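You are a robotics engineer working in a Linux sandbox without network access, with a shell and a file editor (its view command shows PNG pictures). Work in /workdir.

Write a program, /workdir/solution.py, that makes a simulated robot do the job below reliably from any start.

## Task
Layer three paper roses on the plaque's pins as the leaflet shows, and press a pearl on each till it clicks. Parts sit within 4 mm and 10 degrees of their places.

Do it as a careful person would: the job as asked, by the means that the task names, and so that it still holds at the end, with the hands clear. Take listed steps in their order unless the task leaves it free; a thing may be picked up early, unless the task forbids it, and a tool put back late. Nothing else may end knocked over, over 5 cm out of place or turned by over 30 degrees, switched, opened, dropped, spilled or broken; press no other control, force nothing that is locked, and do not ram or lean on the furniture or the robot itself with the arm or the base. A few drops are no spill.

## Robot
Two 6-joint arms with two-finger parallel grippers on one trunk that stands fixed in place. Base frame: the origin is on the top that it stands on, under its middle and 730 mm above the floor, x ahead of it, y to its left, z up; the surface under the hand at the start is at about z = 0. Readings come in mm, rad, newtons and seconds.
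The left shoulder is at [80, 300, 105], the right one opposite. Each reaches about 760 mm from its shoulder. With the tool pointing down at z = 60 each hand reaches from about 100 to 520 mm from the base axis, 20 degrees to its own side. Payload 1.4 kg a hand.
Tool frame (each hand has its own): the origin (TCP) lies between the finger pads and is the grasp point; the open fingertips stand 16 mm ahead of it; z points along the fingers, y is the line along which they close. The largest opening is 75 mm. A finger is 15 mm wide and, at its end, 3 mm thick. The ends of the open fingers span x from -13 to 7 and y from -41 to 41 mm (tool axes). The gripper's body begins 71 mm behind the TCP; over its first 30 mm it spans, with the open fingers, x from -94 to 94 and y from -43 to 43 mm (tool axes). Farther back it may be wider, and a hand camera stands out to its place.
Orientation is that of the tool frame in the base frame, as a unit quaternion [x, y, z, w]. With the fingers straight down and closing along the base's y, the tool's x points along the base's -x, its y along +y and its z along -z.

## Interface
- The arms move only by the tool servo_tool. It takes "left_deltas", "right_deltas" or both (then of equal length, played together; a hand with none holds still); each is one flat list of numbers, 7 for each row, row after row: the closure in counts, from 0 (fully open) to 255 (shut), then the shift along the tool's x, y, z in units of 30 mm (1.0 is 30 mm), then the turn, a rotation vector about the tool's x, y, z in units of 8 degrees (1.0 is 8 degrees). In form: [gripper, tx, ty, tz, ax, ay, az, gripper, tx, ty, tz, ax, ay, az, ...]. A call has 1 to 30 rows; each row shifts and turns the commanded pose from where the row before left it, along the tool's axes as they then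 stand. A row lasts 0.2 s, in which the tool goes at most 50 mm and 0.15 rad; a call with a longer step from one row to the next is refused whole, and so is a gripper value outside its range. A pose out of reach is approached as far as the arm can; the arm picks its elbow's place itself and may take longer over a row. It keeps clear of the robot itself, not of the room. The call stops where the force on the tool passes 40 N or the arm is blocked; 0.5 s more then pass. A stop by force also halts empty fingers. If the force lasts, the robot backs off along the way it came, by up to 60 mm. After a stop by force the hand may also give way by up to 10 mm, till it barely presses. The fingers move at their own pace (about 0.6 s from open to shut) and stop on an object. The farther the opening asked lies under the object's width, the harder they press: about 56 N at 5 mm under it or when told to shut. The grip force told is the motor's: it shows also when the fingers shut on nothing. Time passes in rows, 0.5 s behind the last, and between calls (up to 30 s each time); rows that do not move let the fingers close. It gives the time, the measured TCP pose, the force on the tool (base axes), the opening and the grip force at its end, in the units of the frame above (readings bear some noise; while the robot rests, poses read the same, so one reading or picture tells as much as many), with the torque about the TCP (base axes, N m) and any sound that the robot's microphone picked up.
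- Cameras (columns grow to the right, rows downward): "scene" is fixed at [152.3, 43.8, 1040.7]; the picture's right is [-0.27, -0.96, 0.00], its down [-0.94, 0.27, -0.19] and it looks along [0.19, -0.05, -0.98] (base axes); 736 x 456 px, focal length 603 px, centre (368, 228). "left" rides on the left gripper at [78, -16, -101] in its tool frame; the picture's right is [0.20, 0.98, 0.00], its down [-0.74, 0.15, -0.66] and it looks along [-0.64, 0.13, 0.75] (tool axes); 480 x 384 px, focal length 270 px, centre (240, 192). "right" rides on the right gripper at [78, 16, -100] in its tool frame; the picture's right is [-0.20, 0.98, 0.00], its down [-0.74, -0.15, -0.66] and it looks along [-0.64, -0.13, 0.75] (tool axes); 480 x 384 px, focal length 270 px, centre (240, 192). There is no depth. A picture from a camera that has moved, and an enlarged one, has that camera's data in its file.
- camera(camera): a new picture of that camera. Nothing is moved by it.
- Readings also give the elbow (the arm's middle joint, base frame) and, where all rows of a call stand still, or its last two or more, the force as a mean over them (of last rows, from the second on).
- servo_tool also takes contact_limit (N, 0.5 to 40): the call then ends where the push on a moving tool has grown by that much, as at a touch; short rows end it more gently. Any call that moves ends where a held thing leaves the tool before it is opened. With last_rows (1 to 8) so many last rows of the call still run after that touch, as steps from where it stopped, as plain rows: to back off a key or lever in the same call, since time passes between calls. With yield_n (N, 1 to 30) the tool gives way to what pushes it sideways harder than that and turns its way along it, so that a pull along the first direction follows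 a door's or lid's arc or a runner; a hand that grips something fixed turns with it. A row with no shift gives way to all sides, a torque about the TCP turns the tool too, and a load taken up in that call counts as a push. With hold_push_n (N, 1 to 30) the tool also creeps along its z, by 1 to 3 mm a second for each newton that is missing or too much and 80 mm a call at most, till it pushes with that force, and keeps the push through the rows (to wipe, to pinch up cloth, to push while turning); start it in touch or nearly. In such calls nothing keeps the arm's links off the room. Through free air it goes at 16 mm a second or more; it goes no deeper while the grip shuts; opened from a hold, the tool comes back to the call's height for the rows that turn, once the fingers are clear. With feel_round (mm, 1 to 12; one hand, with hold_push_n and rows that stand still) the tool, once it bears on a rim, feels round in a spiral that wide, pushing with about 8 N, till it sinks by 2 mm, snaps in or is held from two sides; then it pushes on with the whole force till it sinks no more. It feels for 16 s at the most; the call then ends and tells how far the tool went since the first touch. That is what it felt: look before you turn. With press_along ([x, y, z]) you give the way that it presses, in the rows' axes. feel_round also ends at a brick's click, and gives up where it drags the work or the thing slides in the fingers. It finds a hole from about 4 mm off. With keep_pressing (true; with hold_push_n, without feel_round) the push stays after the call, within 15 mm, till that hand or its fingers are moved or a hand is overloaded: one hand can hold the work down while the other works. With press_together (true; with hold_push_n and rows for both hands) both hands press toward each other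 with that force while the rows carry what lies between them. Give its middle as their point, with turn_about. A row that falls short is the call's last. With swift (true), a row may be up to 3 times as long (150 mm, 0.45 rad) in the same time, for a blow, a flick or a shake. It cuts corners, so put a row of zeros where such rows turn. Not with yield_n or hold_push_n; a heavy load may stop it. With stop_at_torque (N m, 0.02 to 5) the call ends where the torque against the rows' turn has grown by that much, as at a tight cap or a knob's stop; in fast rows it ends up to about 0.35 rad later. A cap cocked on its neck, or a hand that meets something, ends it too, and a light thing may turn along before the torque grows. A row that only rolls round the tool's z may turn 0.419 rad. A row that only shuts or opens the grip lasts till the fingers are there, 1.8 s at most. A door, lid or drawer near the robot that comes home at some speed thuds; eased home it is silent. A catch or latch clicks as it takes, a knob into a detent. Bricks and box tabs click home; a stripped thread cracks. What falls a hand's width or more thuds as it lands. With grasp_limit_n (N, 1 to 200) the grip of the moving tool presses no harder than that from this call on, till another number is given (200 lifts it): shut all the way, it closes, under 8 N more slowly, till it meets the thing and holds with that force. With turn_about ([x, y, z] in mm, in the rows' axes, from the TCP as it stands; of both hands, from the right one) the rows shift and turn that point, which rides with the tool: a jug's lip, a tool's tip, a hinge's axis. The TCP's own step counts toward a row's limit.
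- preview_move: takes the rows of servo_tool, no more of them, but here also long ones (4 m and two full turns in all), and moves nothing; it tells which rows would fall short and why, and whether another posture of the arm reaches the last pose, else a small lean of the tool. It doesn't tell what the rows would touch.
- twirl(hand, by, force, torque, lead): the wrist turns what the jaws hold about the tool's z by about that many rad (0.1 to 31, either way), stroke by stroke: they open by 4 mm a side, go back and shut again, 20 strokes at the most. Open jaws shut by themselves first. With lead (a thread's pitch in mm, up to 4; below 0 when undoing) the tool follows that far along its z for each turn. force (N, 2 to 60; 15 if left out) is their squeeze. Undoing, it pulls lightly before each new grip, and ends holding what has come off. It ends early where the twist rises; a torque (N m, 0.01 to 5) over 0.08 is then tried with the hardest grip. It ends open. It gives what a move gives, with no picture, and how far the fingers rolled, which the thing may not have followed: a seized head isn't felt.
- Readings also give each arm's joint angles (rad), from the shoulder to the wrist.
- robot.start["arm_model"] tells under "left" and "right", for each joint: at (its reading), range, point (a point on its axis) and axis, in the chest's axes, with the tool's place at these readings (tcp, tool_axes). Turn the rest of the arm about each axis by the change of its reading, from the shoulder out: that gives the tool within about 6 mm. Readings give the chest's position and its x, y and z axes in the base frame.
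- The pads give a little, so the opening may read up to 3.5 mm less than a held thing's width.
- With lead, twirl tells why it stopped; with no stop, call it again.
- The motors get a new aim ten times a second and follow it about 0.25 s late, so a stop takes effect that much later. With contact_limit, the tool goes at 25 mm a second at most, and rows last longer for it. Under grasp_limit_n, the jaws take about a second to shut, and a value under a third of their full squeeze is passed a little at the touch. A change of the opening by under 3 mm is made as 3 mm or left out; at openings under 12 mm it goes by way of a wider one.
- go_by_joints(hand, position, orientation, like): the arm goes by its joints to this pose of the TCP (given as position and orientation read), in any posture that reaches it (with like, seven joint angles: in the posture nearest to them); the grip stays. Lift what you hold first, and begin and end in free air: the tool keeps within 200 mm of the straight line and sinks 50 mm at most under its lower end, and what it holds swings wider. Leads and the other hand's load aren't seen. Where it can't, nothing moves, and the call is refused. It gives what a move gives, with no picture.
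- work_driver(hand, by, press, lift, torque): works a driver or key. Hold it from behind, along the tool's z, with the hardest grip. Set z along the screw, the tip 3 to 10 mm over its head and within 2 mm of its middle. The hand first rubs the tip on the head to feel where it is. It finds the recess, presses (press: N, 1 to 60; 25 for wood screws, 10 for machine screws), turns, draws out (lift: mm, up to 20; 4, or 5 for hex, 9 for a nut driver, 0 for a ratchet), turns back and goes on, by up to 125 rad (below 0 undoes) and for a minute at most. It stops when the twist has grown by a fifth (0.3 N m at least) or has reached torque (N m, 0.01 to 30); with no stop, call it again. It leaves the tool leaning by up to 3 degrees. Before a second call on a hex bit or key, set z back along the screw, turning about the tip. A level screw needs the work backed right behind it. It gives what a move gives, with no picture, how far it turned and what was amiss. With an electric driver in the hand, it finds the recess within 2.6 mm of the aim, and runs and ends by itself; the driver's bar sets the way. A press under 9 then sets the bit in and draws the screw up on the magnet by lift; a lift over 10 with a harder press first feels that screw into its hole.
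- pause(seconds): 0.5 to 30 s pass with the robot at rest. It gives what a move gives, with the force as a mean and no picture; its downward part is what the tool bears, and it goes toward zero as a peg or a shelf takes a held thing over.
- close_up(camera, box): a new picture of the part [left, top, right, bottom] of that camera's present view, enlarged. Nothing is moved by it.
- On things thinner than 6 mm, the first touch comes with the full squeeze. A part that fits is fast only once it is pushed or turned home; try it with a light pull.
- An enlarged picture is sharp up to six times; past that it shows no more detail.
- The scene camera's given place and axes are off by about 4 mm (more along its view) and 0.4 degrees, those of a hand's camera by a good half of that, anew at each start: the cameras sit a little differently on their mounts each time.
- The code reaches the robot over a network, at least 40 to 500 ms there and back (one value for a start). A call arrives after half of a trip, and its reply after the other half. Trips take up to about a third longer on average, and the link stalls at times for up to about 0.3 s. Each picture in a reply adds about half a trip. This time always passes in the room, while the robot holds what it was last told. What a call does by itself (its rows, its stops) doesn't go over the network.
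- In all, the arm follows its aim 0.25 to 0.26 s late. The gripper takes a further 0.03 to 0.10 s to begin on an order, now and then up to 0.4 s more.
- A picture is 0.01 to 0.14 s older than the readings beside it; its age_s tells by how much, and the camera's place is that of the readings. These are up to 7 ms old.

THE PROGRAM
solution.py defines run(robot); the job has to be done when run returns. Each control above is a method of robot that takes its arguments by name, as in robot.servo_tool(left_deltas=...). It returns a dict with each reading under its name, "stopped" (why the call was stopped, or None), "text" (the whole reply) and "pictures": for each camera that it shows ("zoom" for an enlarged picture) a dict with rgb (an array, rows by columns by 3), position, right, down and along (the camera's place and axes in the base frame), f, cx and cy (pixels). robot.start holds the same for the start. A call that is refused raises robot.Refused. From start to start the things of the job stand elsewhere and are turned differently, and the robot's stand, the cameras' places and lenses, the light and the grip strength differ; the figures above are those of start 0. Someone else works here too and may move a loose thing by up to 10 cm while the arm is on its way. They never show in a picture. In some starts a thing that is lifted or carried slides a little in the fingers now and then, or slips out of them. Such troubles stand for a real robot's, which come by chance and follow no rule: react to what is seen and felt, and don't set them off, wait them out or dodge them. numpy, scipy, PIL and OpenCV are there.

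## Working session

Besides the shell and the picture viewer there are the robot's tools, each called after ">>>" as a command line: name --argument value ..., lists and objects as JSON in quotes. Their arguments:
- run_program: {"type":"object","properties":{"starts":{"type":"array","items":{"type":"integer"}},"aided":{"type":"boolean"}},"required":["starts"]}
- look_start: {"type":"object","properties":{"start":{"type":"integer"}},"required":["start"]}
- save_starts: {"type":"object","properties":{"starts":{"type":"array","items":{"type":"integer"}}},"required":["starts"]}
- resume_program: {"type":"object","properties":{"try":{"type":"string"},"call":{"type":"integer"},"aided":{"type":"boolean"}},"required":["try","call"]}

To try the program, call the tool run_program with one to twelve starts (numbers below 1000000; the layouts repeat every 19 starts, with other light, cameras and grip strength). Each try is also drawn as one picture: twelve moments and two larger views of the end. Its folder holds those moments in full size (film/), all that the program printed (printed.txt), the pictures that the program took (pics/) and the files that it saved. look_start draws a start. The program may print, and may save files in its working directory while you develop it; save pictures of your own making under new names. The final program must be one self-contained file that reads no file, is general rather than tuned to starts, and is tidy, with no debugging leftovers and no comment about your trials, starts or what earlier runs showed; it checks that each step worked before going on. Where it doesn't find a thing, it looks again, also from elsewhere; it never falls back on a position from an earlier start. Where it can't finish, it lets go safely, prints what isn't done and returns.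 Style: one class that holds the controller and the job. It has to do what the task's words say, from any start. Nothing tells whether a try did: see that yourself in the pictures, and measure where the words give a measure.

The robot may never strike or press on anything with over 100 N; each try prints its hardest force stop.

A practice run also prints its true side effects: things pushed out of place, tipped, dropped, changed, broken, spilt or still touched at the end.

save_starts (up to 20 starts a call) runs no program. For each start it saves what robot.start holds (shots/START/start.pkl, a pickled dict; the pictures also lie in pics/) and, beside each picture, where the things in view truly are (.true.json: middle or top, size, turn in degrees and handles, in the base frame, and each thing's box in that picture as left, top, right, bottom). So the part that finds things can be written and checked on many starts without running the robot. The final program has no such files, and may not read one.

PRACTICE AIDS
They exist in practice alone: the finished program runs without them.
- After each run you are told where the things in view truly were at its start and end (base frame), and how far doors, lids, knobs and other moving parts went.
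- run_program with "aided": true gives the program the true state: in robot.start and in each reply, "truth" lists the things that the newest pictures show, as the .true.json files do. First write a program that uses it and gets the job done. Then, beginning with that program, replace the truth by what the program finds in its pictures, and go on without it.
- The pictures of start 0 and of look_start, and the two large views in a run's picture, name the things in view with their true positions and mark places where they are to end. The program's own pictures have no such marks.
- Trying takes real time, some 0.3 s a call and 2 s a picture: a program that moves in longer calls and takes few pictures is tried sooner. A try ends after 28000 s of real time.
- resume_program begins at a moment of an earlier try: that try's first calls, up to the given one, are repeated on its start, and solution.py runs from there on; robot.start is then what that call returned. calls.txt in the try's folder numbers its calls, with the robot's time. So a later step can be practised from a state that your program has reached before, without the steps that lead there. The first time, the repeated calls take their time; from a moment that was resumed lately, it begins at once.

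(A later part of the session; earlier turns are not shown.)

```bash
cd /workdir && grep -v "hold\|check\|lined\|sunk\|plaque True" runs/019_start903/out.txt | awk '/===== leaf 0/{f=1} /DROPPED/{print} f' | cut -c1-190 | grep -v "inspect True\|put_down$" | head -100
```

```text
[ 89   147] DROPPED small at [ 470. -150.] ['small pink [ 456.3 -156.    16. ] tilt 180 az 0 n1 q[0.99 0.98 0.   0.  ]']
[125   234] DROPPED small at [ 470. -230.] ['small teal [ 454.  -231.5   16. ] tilt 180 az 180 n1 q[0.99 0.98 0.   0.  ]']
[147   287] DROPPED medium at [370. 110.] ['medium pink [357.7 123.7  16. ] tilt 180 az -0 n1 q[0.44 0.93 0.   0.  ]']
[150   297] ===== leaf 0
[150   297] plan leaf green [ 406.2 -278.1   16. ] tilt 0 az 0 n1 q[0.97 0.92 0.01 0.  ] | right head -0 (bear 5 r 346) lean 0 end None crowd 0.0 0.3s
[158   317]   pick True opening 56.3
[183   340]   seated True (-0.25, np.float64(2.6488432173495315))
[183   340] ===== leaf 1
[183   340] plan leaf green [ 386.8 -452.6   16. ] tilt 0 az 180 n1 q[0.99 0.95 0.01 0.  ] | right head -20 (bear -24 r 356) lean 0 end None crowd 0.0 0.2s
[191   356]   pick True opening 57.0
[214   378]   seated True (-0.25, np.float64(2.7497277850504056))
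[214   378] ===== leaf 2
[214   378] plan leaf green [425.9 233.1  16. ] tilt 0 az 0 n1 q[0.95 0.89 0.   0.  ] | left head -10 (bear -9 r 372) lean 0 end 0 crowd 0.0 1.8s
[222   398]   pick True opening 56.7
[230   409]    found leaf green [262.8  75.   16. ] tilt 0 az 0 n1 q[0.99 0.92 0.   0.  ]
[230   409]   put at [264.23  75.69  16.15]
[230   409] plan leaf green [262.8  75.   16. ] tilt 0 az 0 n1 q[0.99 0.92 0.   0.  ] | right head 60 (bear 62 r 433) lean 4 end None crowd 0.0 0.3s
[237   428]   pick True opening 57.7
[259   449]   seated True (-0.75, np.float64(2.909359503941075))
[259   449] ===== large 0
[259   449] plan large pink [ 480.  -384.5   16. ] tilt 0 az 0 n1 q[1.   0.99 0.08 0.  ] | right head 10 (bear -10 r 425) lean 0 end None crowd 0.0 0.2s
[266   462]   pick True opening 45.8
[293   488]   seated True (-0.5, np.float64(3.3028390733352184))
[293   488] ===== large 1
[293   488] plan large yellow [194.8 182.1   7. ] tilt 0 az 0 n1 q[0.89 0.97 0.   0.  ] | left head 10 (bear -38 r 173) lean 20 end None crowd 0.0 0.4s
[300   506]   pick True opening 46.2
[367   564] TROUBLE RuntimeError("it doesn't go on its pin") ['thread']
[377   579]    found large yellow [263.6  74.4  16. ] tilt 0 az 180 n1 q[0.99 0.98 0.01 0.  ]
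[377   579]   put at [265.25  74.66  16.71]
[380   585]   seated False (-5.0, np.float64(3.1841412409889793))
[380   585] plan large yellow [263.6  74.4  16. ] tilt 0 az 180 n1 q[0.99 0.98 0.01 0.  ] | right head 60 (bear 62 r 432) lean 4 end None crowd 0.0 0.3s
[390   608]   pick True opening 45.8
[410   627]   seated True (0.5, np.float64(3.294268016801269))
[410   627] ===== large 2
[410   627] plan large teal [541.   70.2  16. ] tilt 0 az 0 n1 q[1.   0.98 0.07 0.  ] | left head -20 (bear -24 r 530) lean 24 end 24 crowd 0.0 0.9s
[421   651]   pick True opening 45.8
[429   664]    found large teal [265.1  75.9  16. ] tilt 0 az -180 n1 q[0.99 0.97 0.02 0.  ]
[429   664]   put at [264.37  73.52  16.93]
[429   664] plan large teal [265.1  75.9  16. ] tilt 0 az -180 n1 q[0.99 0.97 0.02 0.  ] | right head 60 (bear 62 r 434) lean 4 end None crowd 0.0 0.3s
[438   686]   pick True opening 46.2
[468   713]   seated True (1.5, np.float64(3.0085545283136685))
[468   713] ===== medium 0
[468   713] plan medium pink [357.7 123.7  16. ] tilt 180 az -0 n1 q[0.44 0.93 0.   0.  ] | left head 50 (bear -29 r 341) lean -40 end 60 crowd 0.0 0.3s
[479   736]   pick True opening 33.9
[480   738]    !! servo_tool stopped in row 4 (left hand): the held thing left the tool; the commanded pose is now the measured one ['stopped in row 4 (left hand): the held thing left the to
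[480   738] TROUBLE RuntimeError('stopped in row 4 (left hand): the held thing left the tool; the commanded pose is now the measured one') ['put_down', 'put_down', 'travel', 'go', 'follow', 
[487   748]   seated False (-5.5, np.float64(3.3414013446632023))
[491   752]    found medium pink [357.4 121.1  16. ] tilt 180 az 0 n1 q[0.7  0.95 0.   0.  ]
[491   752] plan medium pink [357.4 121.1  16. ] tilt 180 az 0 n1 q[0.7  0.95 0.   0.  ] | left head 50 (bear -29 r 343) lean -40 end 60 crowd 0.0 0.3s
[495   760]   inspect False medium pink [357.3 121.2  16. ] tilt 180 az 0 n1 q[0.88 0.84 0.   0.  ]
[495   760]   pick False opening 50.4
[495   760] plan medium pink [357.3 121.2  16. ] tilt 180 az 0 n1 q[0.88 0.84 0.   0.  ] | left head 50 (bear -29 r 343) lean -40 end 60 crowd 0.0 0.3s
[499   764]   inspect False medium pink [357.5 121.3  16. ] tilt 180 az 0 n1 q[0.85 0.89 0.   0.  ]
[499   764]   pick False opening 50.4
[499   764] plan medium pink [357.5 121.3  16. ] tilt 180 az 0 n1 q[0.85 0.89 0.   0.  ] | left head 50 (bear -29 r 343) lean -40 end 60 crowd 0.0 0.3s
[511   782]   pick False opening 49.7
[515   788]    found medium pink [350.3 111.4  16. ] tilt 180 az -0 n1 q[0.7  0.96 0.   0.  ]
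[515   788] plan medium pink [350.3 111.4  16. ] tilt 180 az -0 n1 q[0.7  0.96 0.   0.  ] | left head 60 (bear -31 r 341) lean -40 end 60 crowd 0.0 0.3s
[527   812]   pick False opening 50.4
[531   818]    found medium pink [345.2 100.4  16. ] tilt 180 az 0 n1 q[0.68 0.96 0.   0.  ]
[532   818]    unnamed ['pearl'] yellow [ 365. -141.   30.]
[532   818] plan medium pink [345.2 100.4  16. ] tilt 180 az 0 n1 q[0.68 0.96 0.   0.  ] | left head 70 (bear -33 r 343) lean -40 end 60 crowd 0.0 0.3s
[544   844]   pick False opening 49.7
[548   851]    found medium pink [345.6  97.6  16. ] tilt 180 az 180 n1 q[0.74 0.97 0.   0.  ]
[548   851] plan medium pink [345.6  97.6  16. ] tilt 180 az 180 n1 q[0.74 0.97 0.   0.  ] | left head 60 (bear -33 r 345) lean -40 end 60 crowd 0.0 0.3s
[558   872]   pick True opening 32.9
[559   874]    !! servo_tool stopped in row 4 (left hand): the held thing left the tool; the commanded pose is now the measured one ['stopped in row 4 (left hand): the held thing left the to
[559   874] TROUBLE RuntimeError('stopped in row 4 (left hand): the held thing left the tool; the commanded pose is now the measured one') ['put_down', 'put_down', 'travel', 'go', 'follow', 
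[566   885]   seated False (-5.5, np.float64(3.215600828892992))
[570   889]    unnamed ['large', 'medium', 'small'] pink [342.  95.  16.]
[573   892]    found medium pink [344.1  97.5  16. ] tilt 180 az 180 n1 q[0.68 0.94 0.   0.  ]
[574   892]    unnamed ['small'] pink [364. -64.  30.]
[574   892] plan medium pink [344.1  97.5  16. ] tilt 180 az 180 n1 q[0.68 0.94 0.   0.  ] | left head -160 (bear -34 r 344) lean -40 end 60 crowd 0.0 0.3s
[585   916]   pick True opening 33.2
[586   918]    !! servo_tool stopped in row 4 (left hand): the held thing left the tool; the commanded pose is now the measured one ['stopped in row 4 (left hand): the held thing left the to
[586   918] TROUBLE RuntimeError('stopped in row 4 (left hand): the held thing left the tool; the commanded pose is now the measured one') ['put_down', 'put_down', 'travel', 'go', 'follow', 
[593   930]   seated False (-5.75, np.float64(3.226490500234268))
[597   934]    found medium pink [345.7  99.   16. ] tilt 180 az 0 n1 q[0.7  0.95 0.   0.  ]
[597   934] plan medium pink [345.7  99.   16. ] tilt 180 az 0 n1 q[0.7  0.95 0.   0.  ] | left head 70 (bear -33 r 344) lean -40 end 60 crowd 0.0 0.3s
[606   954]   pick True opening 34.3
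[615   970]   put at [265.26  75.22  55.68]
[618   975]    found medium pink [249.6  84.9  16. ] tilt 0 az 0 n1 q[0.91 0.97 0.   0.  ]
[618   975] plan medium pink [249.6  84.9  16. ] tilt 0 az 0 n1 q[0.91 0.97 0.   0.  ] | left head -80 (bear -47 r 279) lean 12 end None crowd 0.0 0.2s
[627   992]   pick True opening 34.6
[652  1015]   seated True (-0.75, np.float64(3.704399177114414))
[652  1015] ===== medium 1
[657  1024]    found medium yellow [ 240.4 -281.4   16. ] tilt 0 az 180 n1 q[1.   0.98 0.06 0.  ]
[657  1024] plan medium yellow [ 240.4 -281.4   16. ] tilt 0 az 180 n1 q[1.   0.98 0.06 0.  ] | right head -10 (bear 8 r 180) lean 0 end None crowd 0.0 0.2s
[667  1042]   pick True opening 34.6
[687  1061]   seated True (-0.5, np.float64(4.145139249142306))
[687  1061] ===== medium 2
[687  1061] plan medium teal [541.5 133.6  16. ] tilt 0 az 0 n1 q[0.99 0.98 0.   0.  ] | left head -20 (bear -18 r 508) lean 20 end 20 crowd 0.0 0.9s
[694  1080]   pick True opening 35.3
[702  1092]    found medium teal [261.6  78.3  16. ] tilt 0 az -0 n1 q[1.   0.96 0.   0.  ]
[702  1092]   put at [262.78  77.71  16.74]
[702  1092] plan medium teal [261.6  78.3  16. ] tilt 0 az -0 n1 q[1.   0.96 0.   0.  ] | right head 60 (bear 63 r 434) lean 4 end None crowd 0.0 0.3s
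[710  1112]   pick True opening 34.6
[731  1133]   seated True (0.0, np.float64(3.7472430941616497))
[731  1133] ===== small 0
[731  1133] plan small pink [ 456.3 -156.    16. ] tilt 180 az 0 n1 q[0.99 0.98 0.   0.  ] | right head -60 (bear 21 r 422) lean -32 end 60 crowd 4.7 0.4s
```

```bash
cd /workdir && ls && cat build.sh && wc -l src/*.py && cat src/a_head.py src/b_arm.py
```

```text
__pycache__
build.sh
core.py
dev.py
devsol.py
ed.py
exp1.py
final.py
grid.py
kin.py
ld.py
lib.py
lm.py
mont.py
pics
rp.py
runs
s012.py
s014.py
s016.py
shots
solution.py
src
start0
t1.py
t10.py
t11.py
t12.py
t13.py
t14.py
t15.py
t16.py
t17.py
t18.py
t19.py
t2.py
t20.py
t21.py
t22.py
t23.py
t24.py
t25.py
t26.py
t27.py
t28.py
t29.py
t3.py
t30.py
t31.py
t32.py
t33.py
t34.py
t35.py
t36.py
t4.py
t40.py
t41.py
t5.py
t50.py
t51.py
t52.py
t53.py
t54.py
t55.py
t56.py
t57.py
t58.py
t59.py
t6.py
t60.py
t61.py
t62.py
t63.py
t64.py
t65.py
t7.py
t8.py
t9.py
tmp
cd /workdir; cat src/[a-y]_*.py > core.py
cat src/[a-z]_*.py | python -c "
import sys,re
out=[]
for l in sys.stdin.read().split('\n'):
    m=re.match(r'( *).*# DEV: (.*)',l)
    if m: out.append(m.group(1)+m.group(2))
    elif not l.endswith('# DEV'): out.append(l)
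open('final.py','w').write('\n'.join(out))"
  214 src/a_head.py
  245 src/b_arm.py
  282 src/c_see.py
   18 src/d_hole.py
  224 src/d_parts.py
  153 src/e_plan.py
   74 src/f_round.py
  183 src/g_hold.py
  111 src/h_job.py
    4 src/z_tail.py
 1508 total
"""Layer three paper roses on the plaque's pins and press a pearl on each.

The hand cameras find their true place from the grid of the mat, which corrects the soft arms.
Lengths are in mm and angles in rad, in a frame that is tied to the mat's grid.
"""
from types import SimpleNamespace as Record

import cv2
import numpy as np
from scipy import ndimage
from scipy.spatial.transform import Rotation

SIDES = ("left", "right")
UP = np.array([0.0, 0.0, 1.0])

# The mat, the plaque and its pins (in the plaque's frame, from left to right).
MAT_TOP, GRID = 9.0, 20.0
MAT_HALF = np.array([160.0, 380.0])
PLAQUE_EDGE, PLAQUE_TOP, PIN_TOP = 22.15, 23.0, 53.0
PLAQUE_HALF = np.array([62.0, 114.85])
PINS = np.array([[12.0, 72.0], [24.0, 0.0], [12.0, -72.0]])
# The leaflet stands behind the mat and leans back: its foot from the mat's middle, half its width, its slope.
LEAFLET_FOOT, LEAFLET_HALF, LEAFLET_SLOPE = 186.0, 215.0, 0.36
# Other things, up to this high, lie beyond the mat's right end.
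CLUTTER_HEIGHT = 110.0

# The leaflet's recipe: the kinds in their order, and the roses' colours from left to right.
STEPS = ("leaf", "large", "medium", "small", "pearl")
ROSES = ("pink", "yellow", "teal")
KINDS_OF_COLOUR = dict(green=STEPS[:1], pink=STEPS[1:4], teal=STEPS[1:4], yellow=STEPS[1:], white=STEPS[4:])
# Outlines of the parts (radius, height above the base), and their widths between the pads.
PROFILES = dict(leaf=((12, 0), (12, 4.5), (29.5, 8)), large=((10.5, 0), (10.5, 4.5), (19, 7.2), (23.3, 12)),
                medium=((9, 0), (9, 4.5), (14.7, 7.2), (17.5, 13.2)), small=((7.5, 0), (7.5, 4.5), (10.2, 7.5), (11.8, 13.4)),
                pearl=((6.25, 0), (6.25, 7.5), (7, 13.2), (5.9, 16), (3.6, 17.5), (0.5, 18)))
WIDTHS = dict(leaf=58.0, large=47.0, medium=36.0, small=25.0, pearl=14.0)
# The tilts, in degrees, in which a part can rest on level ground.
RESTS = dict(leaf=(0, 180), large=(0, 180), medium=(0, 180), small=(0, 61, 180), pearl=(0, 90))
SQUEEZE = dict(leaf=4, large=4, medium=4, small=4, pearl=20)
# Up to this lean of the tool, in degrees, its camera still sees the hole of a held part.
HOLE_IN_VIEW = dict(leaf=24, large=20, medium=12, small=4, pearl=12)
NAMES = dict(leaf="leaf layer", large="large petal layer", medium="medium petal layer", small="small petal layer", pearl="pearl")
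# Heights above a part's base: its middle, a layer's hub, the next layer's base, a pearl's sleeve and its top.
MIDDLE, HUB, PITCH, SLEEVE, PEARL = 7.0, 4.5, 5.5, 7.5, 18.0
HOLE = 2.55

# The gripper, in its tool frame: straight pieces of one finger's outline, with sample counts.
TIP = 16.0
FINGER_OUTLINE = (((-7.0, -0.1, 14.3), (-46.7, 2.1, -29.8), 14), ((5.7, 2.5, 16.4), (6.0, 7.0, -8.1), 10),
                  ((6.2, 8.8, -15.2), (6.3, 19.8, -41.6), 12), ((6.7, 2.1, 13.9), (4.1, 2.6, 17.8), 4),
                  ((4.8, 0.3, 16.0), (-2.4, 0.2, 15.8), 5))
FULL_OPENING, SPARE_OPENING = 75.0, 14.0
CAMERA = (78.0, 0.0, -101.0)
# Leans of the tool from straight down: to take and set down parts, and to turn over one that lies on its face.
LEANS = np.radians([-40, -36, -32, -28, -22, -15, -8, 0, 4, 8, 12, 16, 20, 24, 28, 32, 36, 40])
FLIP_LEANS = np.radians([-60, 60])
CLEAR_HEIGHT, SHOULDER_HEIGHT = 80.0, 105.0
# Where each hand looks first: distance from its arm's foot, degrees to its own side, height, lean.
FIRST_LOOKS = ((360, -20, 115, 0), (370, -45, 115, 0), (210, -65, 115, -8), (140, -35, 110, -10), (140, 25, 125, -5), (250, 15, 135, 0))

# How far a joint trails its aim through friction, before anything is learnt.
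FRICTION = np.array([0.006, 0.023, 0.019, 0.015, 0.012, 0.015])
FRICTION_BIAS = np.array([0.0, -0.005, 0.002, -0.001, 0.0, 0.0])
# Spread of the arm's errors: joint zeros, sag, play, base place, camera mount, local remainder.
ERROR_SPREAD = np.r_[[0.012, 0.015, 0.025, 0.04, 0.03, 0.05], [1e-6, 0.006, 0.015, 0.02, 0.008, 1e-6], [0.0008] * 6,
                     [40.0, 40.0, 2.5], [0.7] * 3, [0.003] * 3, [0.7] * 3, [0.003] * 3]
ERROR_MEAN = np.r_[[0, -0.01, 0, 0, 0, 0], [0, 0.012, 0, 0.05, 0.005, 0],
                   [-0.003, -0.0015, -0.0005, -0.001, -0.002, -0.001], [0] * 15]


def frame(rotation=None, position=(0.0, 0.0, 0.0)):
    pose = np.eye(4)
    if rotation is not None:
        pose[:3, :3] = rotation
    pose[:3, 3] = position
    return pose


def turn(vector):
    return cv2.Rodrigues(np.asarray(vector, float))[0]


def turn_vector(rotation):
    return Rotation.from_matrix(rotation).as_rotvec()


def inverse(pose):
    return frame(pose[:3, :3].T, -pose[:3, :3].T @ pose[:3, 3])


def carry(pose, points):
    return np.asarray(points, float) @ pose[:3, :3].T + pose[:3, 3]


def difference(pose, other):
    """The shift and the turn, in outer axes, that lead from other to pose."""
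    return np.r_[pose[:3, 3] - other[:3, 3], turn_vector(pose[:3, :3] @ other[:3, :3].T)]


def nudged(pose, step):
    return frame(turn(step[3:6]) @ pose[:3, :3], pose[:3, 3] + step[:3])


def lifted(pose, rise):
    return frame(pose[:3, :3], pose[:3, 3] + rise * UP)


def unit(vectors):
    return vectors / np.linalg.norm(vectors, axis=-1, keepdims=True)


def square_up(matrix):
    left, _, right = np.linalg.svd(np.asarray(matrix, float))
    return left @ right


def attitude(heading, lean):
    """Tool orientation with the camera behind the fingers, which lean from straight down toward the heading."""
    return turn([0, 0, heading]) @ turn([0, -lean, 0]) @ np.diag([-1.0, 1.0, -1.0])


def pose_with(rotation, place, point=(0.0, 0.0, TIP)):
    """Tool pose that brings a point of the tool, by default between the fingertips, to a place."""
    return frame(rotation, place - rotation @ point)


def circle(radius, count=48):
    angle = np.arange(count) * 2 * np.pi / count
    return radius * np.c_[np.cos(angle), np.sin(angle), np.zeros(count)]


def box_distance(offsets, half):
    """Distance of points from the edge of a centred rectangle; below zero inside."""
    beyond = abs(offsets) - half
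    return np.linalg.norm(np.maximum(beyond, 0), axis=-1) + np.minimum(beyond.max(-1), 0)


def wrapped(angle):
    return (angle + np.pi) % (2 * np.pi) - np.pi


def standing(axes):
    """Rotations that tip the z axis over to these directions."""
    hinge = np.cross(UP, axes + np.array([1e-9, 0, 0]))
    angle = np.arccos(np.clip(axes[..., 2:], -1, 1))
    return Rotation.from_rotvec(unit(hinge) * angle).as_matrix()


def skin(kind):
    """Points all over a part's hull, from its middle, and their normals, as long as their share of the area."""
    corners = np.array([(0, 0), *PROFILES[kind], (0, PROFILES[kind][-1][1])], float)
    spacing, points, normals = 0.9 + WIDTHS[kind] / 25, [], []
    for first, last in zip(corners, corners[1:]):
        outward, upward = last - first
        area = np.pi * (first[0] + last[0]) * np.hypot(outward, upward)
        index = np.arange(int(area / spacing ** 2) + 1) + 0.5
        share = index / len(index)
        if outward:
            share = (np.sqrt(first[0] ** 2 + share * (last[0] ** 2 - first[0] ** 2)) - first[0]) / outward
        spokes = np.c_[np.cos(2.4 * index), np.sin(2.4 * index), 0 * index]
        points.append((first[0] + share * outward)[:, None] * spokes + np.outer(first[1] + share * upward - MIDDLE, UP))
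        normals.append(unit(upward * spokes - outward * UP) * area / len(index))
    return np.vstack(points), np.vstack(normals)


def project(view, points, pose=None):
    local = carry(inverse(view.pose if pose is None else pose), points)
    return local[..., :2] / np.maximum(local[..., 2:], 1.0) * view.focal + view.centre


def rays(view, pixels, pose=None):
    flat = (np.asarray(pixels, float) - view.centre) / view.focal
    return np.concatenate([flat, np.ones(flat.shape[:-1] + (1,))], -1) @ (view.pose if pose is None else pose)[:3, :3].T


def on_level(view, pixels, height):
    ray = rays(view, pixels)
    return view.pose[:3, 3] + ray * (height - view.pose[2, 3]) / np.minimum(ray[..., 2:], -1e-3)


def sample(image, pixels):
    """The image's values at any array of pixel places; zero outside."""
    flat = np.asarray(pixels, np.float32).reshape(-1, 2)
    padded = np.zeros(((len(flat) // 1024 + 1) * 1024, 2), np.float32)
    padded[:len(flat)] = flat
    values = cv2.remap(image, padded.reshape(-1, 1024, 2), None, cv2.INTER_LINEAR)
    return values.reshape((-1,) + image.shape[2:])[:len(flat)].reshape(np.shape(pixels)[:-1] + image.shape[2:])


def widened(mask, radius):
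    return cv2.distanceTransform((~mask).astype(np.uint8), cv2.DIST_L2, 5) <= radius


def opened(mask, radius):
    """What is left of a mask where a disc of this radius fits into it."""
    return widened(~widened(~mask, radius), radius) & mask


def slopes(view, blur):
    """Gradients of brightness and of two hues, along the columns and along the rows."""
    level = np.log(view.rgb.astype(np.float32) + 10)
    level = np.dstack([level.mean(2), level[..., 0] - level[..., 2], level[..., 0] - level[..., 1]])
    return [ndimage.gaussian_filter(level, (blur, blur, 0), order=order) for order in ((0, 1, 0), (1, 0, 0))]


def edge_strength(gradients, pixels, normals):
    across = sample(gradients[0], pixels) * normals[..., :1] + sample(gradients[1], pixels) * normals[..., 1:]
    return np.linalg.norm(across, axis=-1)


def outline(view, points, tangents, pose=None):
    """Pixels of points on a curve, and the curve's normals there."""
    pixels = project(view, points, pose)
    along = unit(project(view, points + 0.01 * unit(tangents), pose) - pixels + 1e-9)
    return pixels, along[..., ::-1] * [1, -1]


class RoseJob:
    """The controller of the two arms, and the job."""

    def __init__(self, robot):
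        self.robot = robot
        self.hands = {side: self.new_hand(side) for side in SIDES if robot}  # DEV: self.hands = {side: self.new_hand(side) for side in SIDES}
        self.mat = self.plaque = None
        self.parts, self.last_seen, self.misses = [], {}, []
        self.heights = [0] * len(ROSES)
        self.has_clicked = self.sees_plaque = False
        self.skins = {kind: skin(kind) for kind in STEPS}
        self.random = np.random.default_rng(0)

    # ---------------------------------------------------------------- the arms

    def new_hand(self, side):
        start = self.robot.start
        model, real = start["arm_model"][side], [0, 1, 3, 4, 5, 6]
        chest = np.array(start["chest position"])
        hand = Record(side=side, zero=np.array(model["at"])[real], limits=np.array(model["range"])[real],
                      points=np.array(model["point"])[real] + chest, axes=unit(np.array(model["axis"])[real]),
                      rest=frame(square_up(np.transpose(model["tool_axes"])), model["tcp"] + chest),
                      errors=ERROR_MEAN.copy(), doubt=np.diag(ERROR_SPREAD ** 2),
                      friction=np.array([-FRICTION, FRICTION]) + FRICTION_BIAS, play=np.zeros(6), stuck=np.zeros(6), grip=0, load=None,
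                      mat_colour=np.array([120.0, 100.0, 100.0]), knows_mat=False, parked=False, adrift=False)
        hand.joints = self.joints_of(hand, start)
        hand.aim = hand.joints.copy()
        hand.opening = start[side + "_opening"]
        hand.mount = inverse(self.chain(hand, hand.joints)[0]) @ self.view_of(start["pictures"][side]).pose
        hand.told_mount = hand.mount
        return hand

    @staticmethod
    def chain(hand, joints):
        """Pose of the tool at these joint angles, and its Jacobian."""
        rotation, shift = np.eye(3), np.zeros(3)
        points, axes = np.empty((6, 3)), np.empty((6, 3))
        for index, (axis, point, angle) in enumerate(zip(hand.axes, hand.points, joints - hand.zero)):
            points[index], axes[index] = rotation @ point + shift, rotation @ axis
            rotation = rotation @ turn(axis * angle)
            shift = points[index] - rotation @ point
        pose = frame(rotation, shift) @ hand.rest
        return pose, np.vstack([np.cross(axes, pose[:3, 3] - points).T, axes.T])

    def joints_of(self, hand, reply):
        """Joint angles of a reply, sharpened by its finer reading of the tool's place."""
        joints = np.delete(reply[hand.side + "_joint angles"], 2)
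        pose, jacobian = self.chain(hand, joints)
        lever = jacobian[:3]
        miss = reply[hand.side + "_position"] - pose[:3, 3]
        return joints + lever.T @ np.linalg.solve(lever @ lever.T + 1e4 * np.eye(3), miss)

    def bending(self, hand, joints):
        """How the joint errors (zeros, sag under weight, play) add to the joint angles."""
        pose, jacobian = self.chain(hand, joints)
        weight = -(jacobian[2] + np.cross(jacobian[3:].T, pose[:3, :3] @ [-40, 0, -130])[:, 2]) / 400
        return np.hstack([np.eye(6), np.diag(weight), np.diag(hand.play)])

    def tool(self, hand, joints=None):
        """True pose of the tool, as far as the arm's errors are known."""
        joints = hand.joints if joints is None else joints
        pose = self.chain(hand, joints + self.bending(hand, joints) @ hand.errors[:18])[0]
        return nudged(pose, hand.errors[27:] + np.r_[hand.errors[18:21], 0, 0, 0])

    def camera(self, hand):
        """True pose of the hand's camera, and how it depends on the arm's errors."""
        tool = self.tool(hand)
        pose = tool @ nudged(hand.mount, hand.errors[21:27])
        swing = np.eye(6)
        swing[:3, 3:] = np.cross(pose[:3, 3] - tool[:3, 3], np.eye(3))
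        joints = swing @ self.chain(hand, hand.joints)[1] @ self.bending(hand, hand.joints)
        return pose, np.hstack([joints, np.eye(6)[:, :3], np.kron(np.eye(2), tool[:3, :3]), swing])

    def learn(self, hand, pose, certainty):
        """Kalman update of the arm's errors from a camera pose with its information matrix."""
        before, doubt = hand.errors.copy(), hand.doubt
        for _ in range(3):
            expected, effect = self.camera(hand)
            gain = doubt @ effect.T @ np.linalg.solve(certainty @ effect @ doubt @ effect.T + np.eye(6), certainty)
            hand.errors = before + gain @ (difference(pose, expected) + effect @ (hand.errors - before))
        hand.doubt = doubt - gain @ effect @ doubt

    def reach(self, hand, pose, margin=0.06):
        """Joint readings at which the tool truly has this pose; None if it is out of reach."""
        goal = nudged(pose, -hand.errors[27:] - np.r_[hand.errors[18:21], 0, 0, 0])
        outward = goal[:2, 3] - hand.points[0, :2]
        bearing = np.arctan2(outward[1], outward[0])
        roll = wrapped(np.arctan2(-goal[0, 1], goal[1, 1]) - bearing)
        joints = np.array([-bearing, 0.3, 1.5, 1.0, np.pi / 2, roll])
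        for _ in range(14):
            now, jacobian = self.chain(hand, joints)
            step = np.linalg.lstsq(jacobian, difference(goal, now), rcond=None)[0]
            joints = joints + step / max(1.0, abs(step).max() / 0.5)
            if abs(step).max() < 1e-3:
                joints = joints - self.bending(hand, joints - hand.errors[:6]) @ hand.errors[:18]
                inside = (joints > hand.limits[:, 0] + margin) & (joints < hand.limits[:, 1] - margin)
                return joints if inside.all() and joints[2] > 0.35 else None
        return None

    def reach_leaning(self, hand, pose):
        """Like reach, but the tool leans outward about its fingertips as far as it must."""
        tips = carry(pose, [0, 0, TIP])
        axis = np.cross(unit(np.r_[tips[:2] - hand.points[0, :2], 0]), UP)
        for lean in np.radians([0, 1, 2, 4, 6, 9, 12, 16, 20, 25, 30, 36]):
            joints = self.reach(hand, pose_with(turn(axis * lean) @ pose[:3, :3], tips), 0.04)
            if joints is not None:
                return joints
        return None

    # ---------------------------------------------------------------- moving

    def note(self, reply):
        """Take over a reply's readings."""
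        for hand in self.hands.values():
            joints = self.joints_of(hand, reply)
            moved = np.linalg.norm(joints - hand.joints)
            if moved > 0.003:
                fade = np.r_[np.ones(27), np.full(6, np.exp(-0.05 - moved / 0.4))]
                hand.errors = hand.errors * fade
                hand.doubt = hand.doubt * np.outer(fade, fade) + np.diag(ERROR_SPREAD ** 2 * (1 - fade ** 2))
            hand.joints, hand.opening = joints, reply[hand.side + "_opening"]
        self.has_clicked |= any(sound in str(reply.get("heard")) for sound in ("snap", "click"))
        return reply

    def rows_to(self, hand, aim):
        """Rows that take the commanded pose on to a joint aim."""
        step = inverse(self.chain(hand, hand.aim)[0]) @ self.chain(hand, aim)[0]
        shift, twist = step[:3, 3], turn_vector(step[:3, :3])
        if np.linalg.norm(shift) > 48 or np.linalg.norm(twist) > 0.145:
            return self.rows_to(hand, (hand.aim + aim) / 2) + self.rows_to(hand, aim)
        hand.aim = np.array(aim)
        return [[hand.grip, *(shift / 30), *(twist / np.radians(8))]]

    def play_aims(self, hand, aims, **options):
        """Send joint aims to the arm, one row or more for each."""
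        rows = [row for aim in aims for row in self.rows_to(hand, aim)]
        was_adrift, hand.adrift = hand.adrift, True
        for first in range(0, len(rows), 30):
            deltas = np.round(rows[first:first + 30], 7).ravel().tolist()
            reply = self.note(self.robot.servo_tool(**{hand.side + "_deltas": deltas}, **options))
            if reply["stopped"] or "out of reach" in reply["text"]:
                raise RuntimeError(reply["stopped"] or "the arm can't get there")
        hand.adrift = was_adrift
        if hand.load and hand.opening < hand.load.width - 5:
            raise RuntimeError("the part has slipped out of the fingers")

    def regain(self, hand):
        """After a move that was cut short, lift the tool, and make its commanded pose known by commanding it outright."""
        hand.aim = hand.joints
        self.go(hand, [], 15, max(CLEAR_HEIGHT + 10 - self.lowest(self.tool(hand)), 10))
        pose = self.chain(hand, hand.aim)[0]
        self.note(self.robot.go_by_joints(hand=hand.side, position=pose[:3, 3].tolist(), like=np.insert(hand.aim, 2, 0).tolist(),
                                          orientation=Rotation.from_matrix(pose[:3, :3]).as_quat().tolist()))
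        hand.adrift = False

    def follow(self, hand, path):
        """Lead the joints along a path, aiming ahead of each by its friction, and leave them slack at its end."""
        start, aims = hand.joints, []
        place, sense = start.copy(), np.zeros(6)
        middle, half = hand.friction.mean(0), np.diff(hand.friction, axis=0)[0] / 2
        for joints in path:
            moving = abs(joints - place) > 0.0008
            sense = np.where(moving, np.sign(joints - place), sense)
            place = np.where(moving, joints, place)
            aims.append(place + middle + sense * half + hand.stuck * (hand.stuck * sense > 0))
        aims = np.clip(aims + aims[-1:] * 2 + [place + middle], *(hand.limits + [0.002, -0.002]).T)
        self.play_aims(hand, aims)
        if abs(hand.joints - place).max() > 0.15:
            hand.adrift = True
            raise RuntimeError("the arm hasn't followed")
        went = hand.joints - start
        stayed = (abs(went) < 0.0012) & (abs(place - start) < 0.02)
        hand.stuck = np.where(stayed, np.clip(hand.stuck * (hand.stuck * sense >= 0) + 0.15 * sense * FRICTION,
                                              -0.6 * FRICTION, 0.6 * FRICTION), 0)
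        for index in np.flatnonzero(sense * ~stayed):
            lag = np.clip(sense[index] * (aims[-2, index] - hand.joints[index]), 0.4 * FRICTION[index], 1.7 * FRICTION[index])
            side = int(sense[index] > 0)
            hand.friction[side, index] += 0.25 * (sense[index] * lag - hand.friction[side, index])
        hand.play = np.where(sense * ~stayed != 0, sense, hand.play)

    def leg(self, hand, start, end, step=30.0):
        """Joint path that takes the tool straight from start to end, easing in and out."""
        first, last = self.chain(hand, start)[0], self.chain(hand, end)[0]
        length = max(np.linalg.norm(last[:3, 3] - first[:3, 3]) / step, abs(end - start).max() / 0.12)
        share = np.linspace(0, 1, int(1.3 * length) + 3)[1:]
        base = hand.points[0, :2]
        nearest = min(np.linalg.norm(first[:2, 3] - base), np.linalg.norm(last[:2, 3] - base), 280)
        path = []
        for part in share - 0.6 * np.sin(2 * np.pi * share) / (2 * np.pi):
            joints = start + part * (end - start)
            goal = first[:3, 3] + part * (last[:3, 3] - first[:3, 3])
            goal[:2] = base + (goal[:2] - base) * max(1.0, nearest / np.linalg.norm(goal[:2] - base))
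            for _ in range(3):
                pose, jacobian = self.chain(hand, joints)
                spread = np.array([[1, 0, 0, 0, 0, 0], [0, 1, 0, -1, 0, 0], [0, 0, 1, -1, 0, 0]], float).T
                if joints[3] > hand.limits[3, 1] - 0.06:
                    spread[3] = 0
                joints = joints + spread @ np.linalg.solve(jacobian[:3] @ spread, goal - pose[:3, 3])
                joints = np.clip(joints, hand.limits[:, 0] + 0.05, hand.limits[:, 1] - 0.05)
            path.append(joints)
        return path[:-1] + [end]

    def go(self, hand, poses, step=30.0, rise=0.0):
        """Take the tool straight through these true poses. First it rises: by the shoulder alone where it can't go straight up."""
        path = [hand.joints]
        if rise > 5:
            joints = self.reach_leaning(hand, lifted(self.tool(hand), rise))
            path += self.leg(hand, hand.joints, self.by_shoulder(hand, rise) if joints is None else joints, step)
        for pose in poses:
            joints = self.reach_leaning(hand, pose)
            if joints is None:
                raise RuntimeError("a pose is out of reach")
            path += self.leg(hand, path[-1], joints, step)
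        self.follow(hand, path[1:])

    def levers(self, hand, place):
        """How each joint moves a place that rides with the tool."""
        jacobian = self.chain(hand, hand.joints)[1]
        return jacobian[:3] + np.cross(jacobian[3:].T, place - self.tool(hand)[:3, 3]).T

    def by_shoulder(self, hand, rise):
        """Joint angles at which the shoulder alone has raised the tool so far."""
        return hand.joints + np.eye(6)[1] * rise / self.chain(hand, hand.joints)[1][2, 1]

    def shift(self, hand, place, by, leeway=0.7):
        """Shift a place that rides with the tool a little, by two wrist joints and, beyond its leeway, the shoulder."""
        lever, change = self.levers(hand, place), np.zeros(6)
        change[[1, 3, 4]] = np.linalg.solve(lever[:, [1, 3, 4]], by)
        change[abs(change) * np.linalg.norm(lever, axis=0) < [1, leeway, 1, 0.25, 0.25, 1]] = 0
        self.follow(hand, [hand.joints + change])

    def bear_down(self, hand, most, is_through):
        """Press straight down, harder and harder, by aiming up to so many mm too deep; then ease off."""
        slack, lever = hand.aim, self.chain(hand, hand.joints)[1][2]
        for excess in np.arange(10.0, most + 1, 4.0):
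            self.play_aims(hand, [slack - excess * lever / (lever @ lever)] * 3)
            if is_through():
                break
        self.play_aims(hand, [slack] * 2)

    def set_grip(self, hand, opening, rows=1, **options):
        hand.grip = int(round(np.clip(255 * (1 - opening / FULL_OPENING), 0, 255)))
        self.play_aims(hand, [hand.aim] * rows, **options)
```

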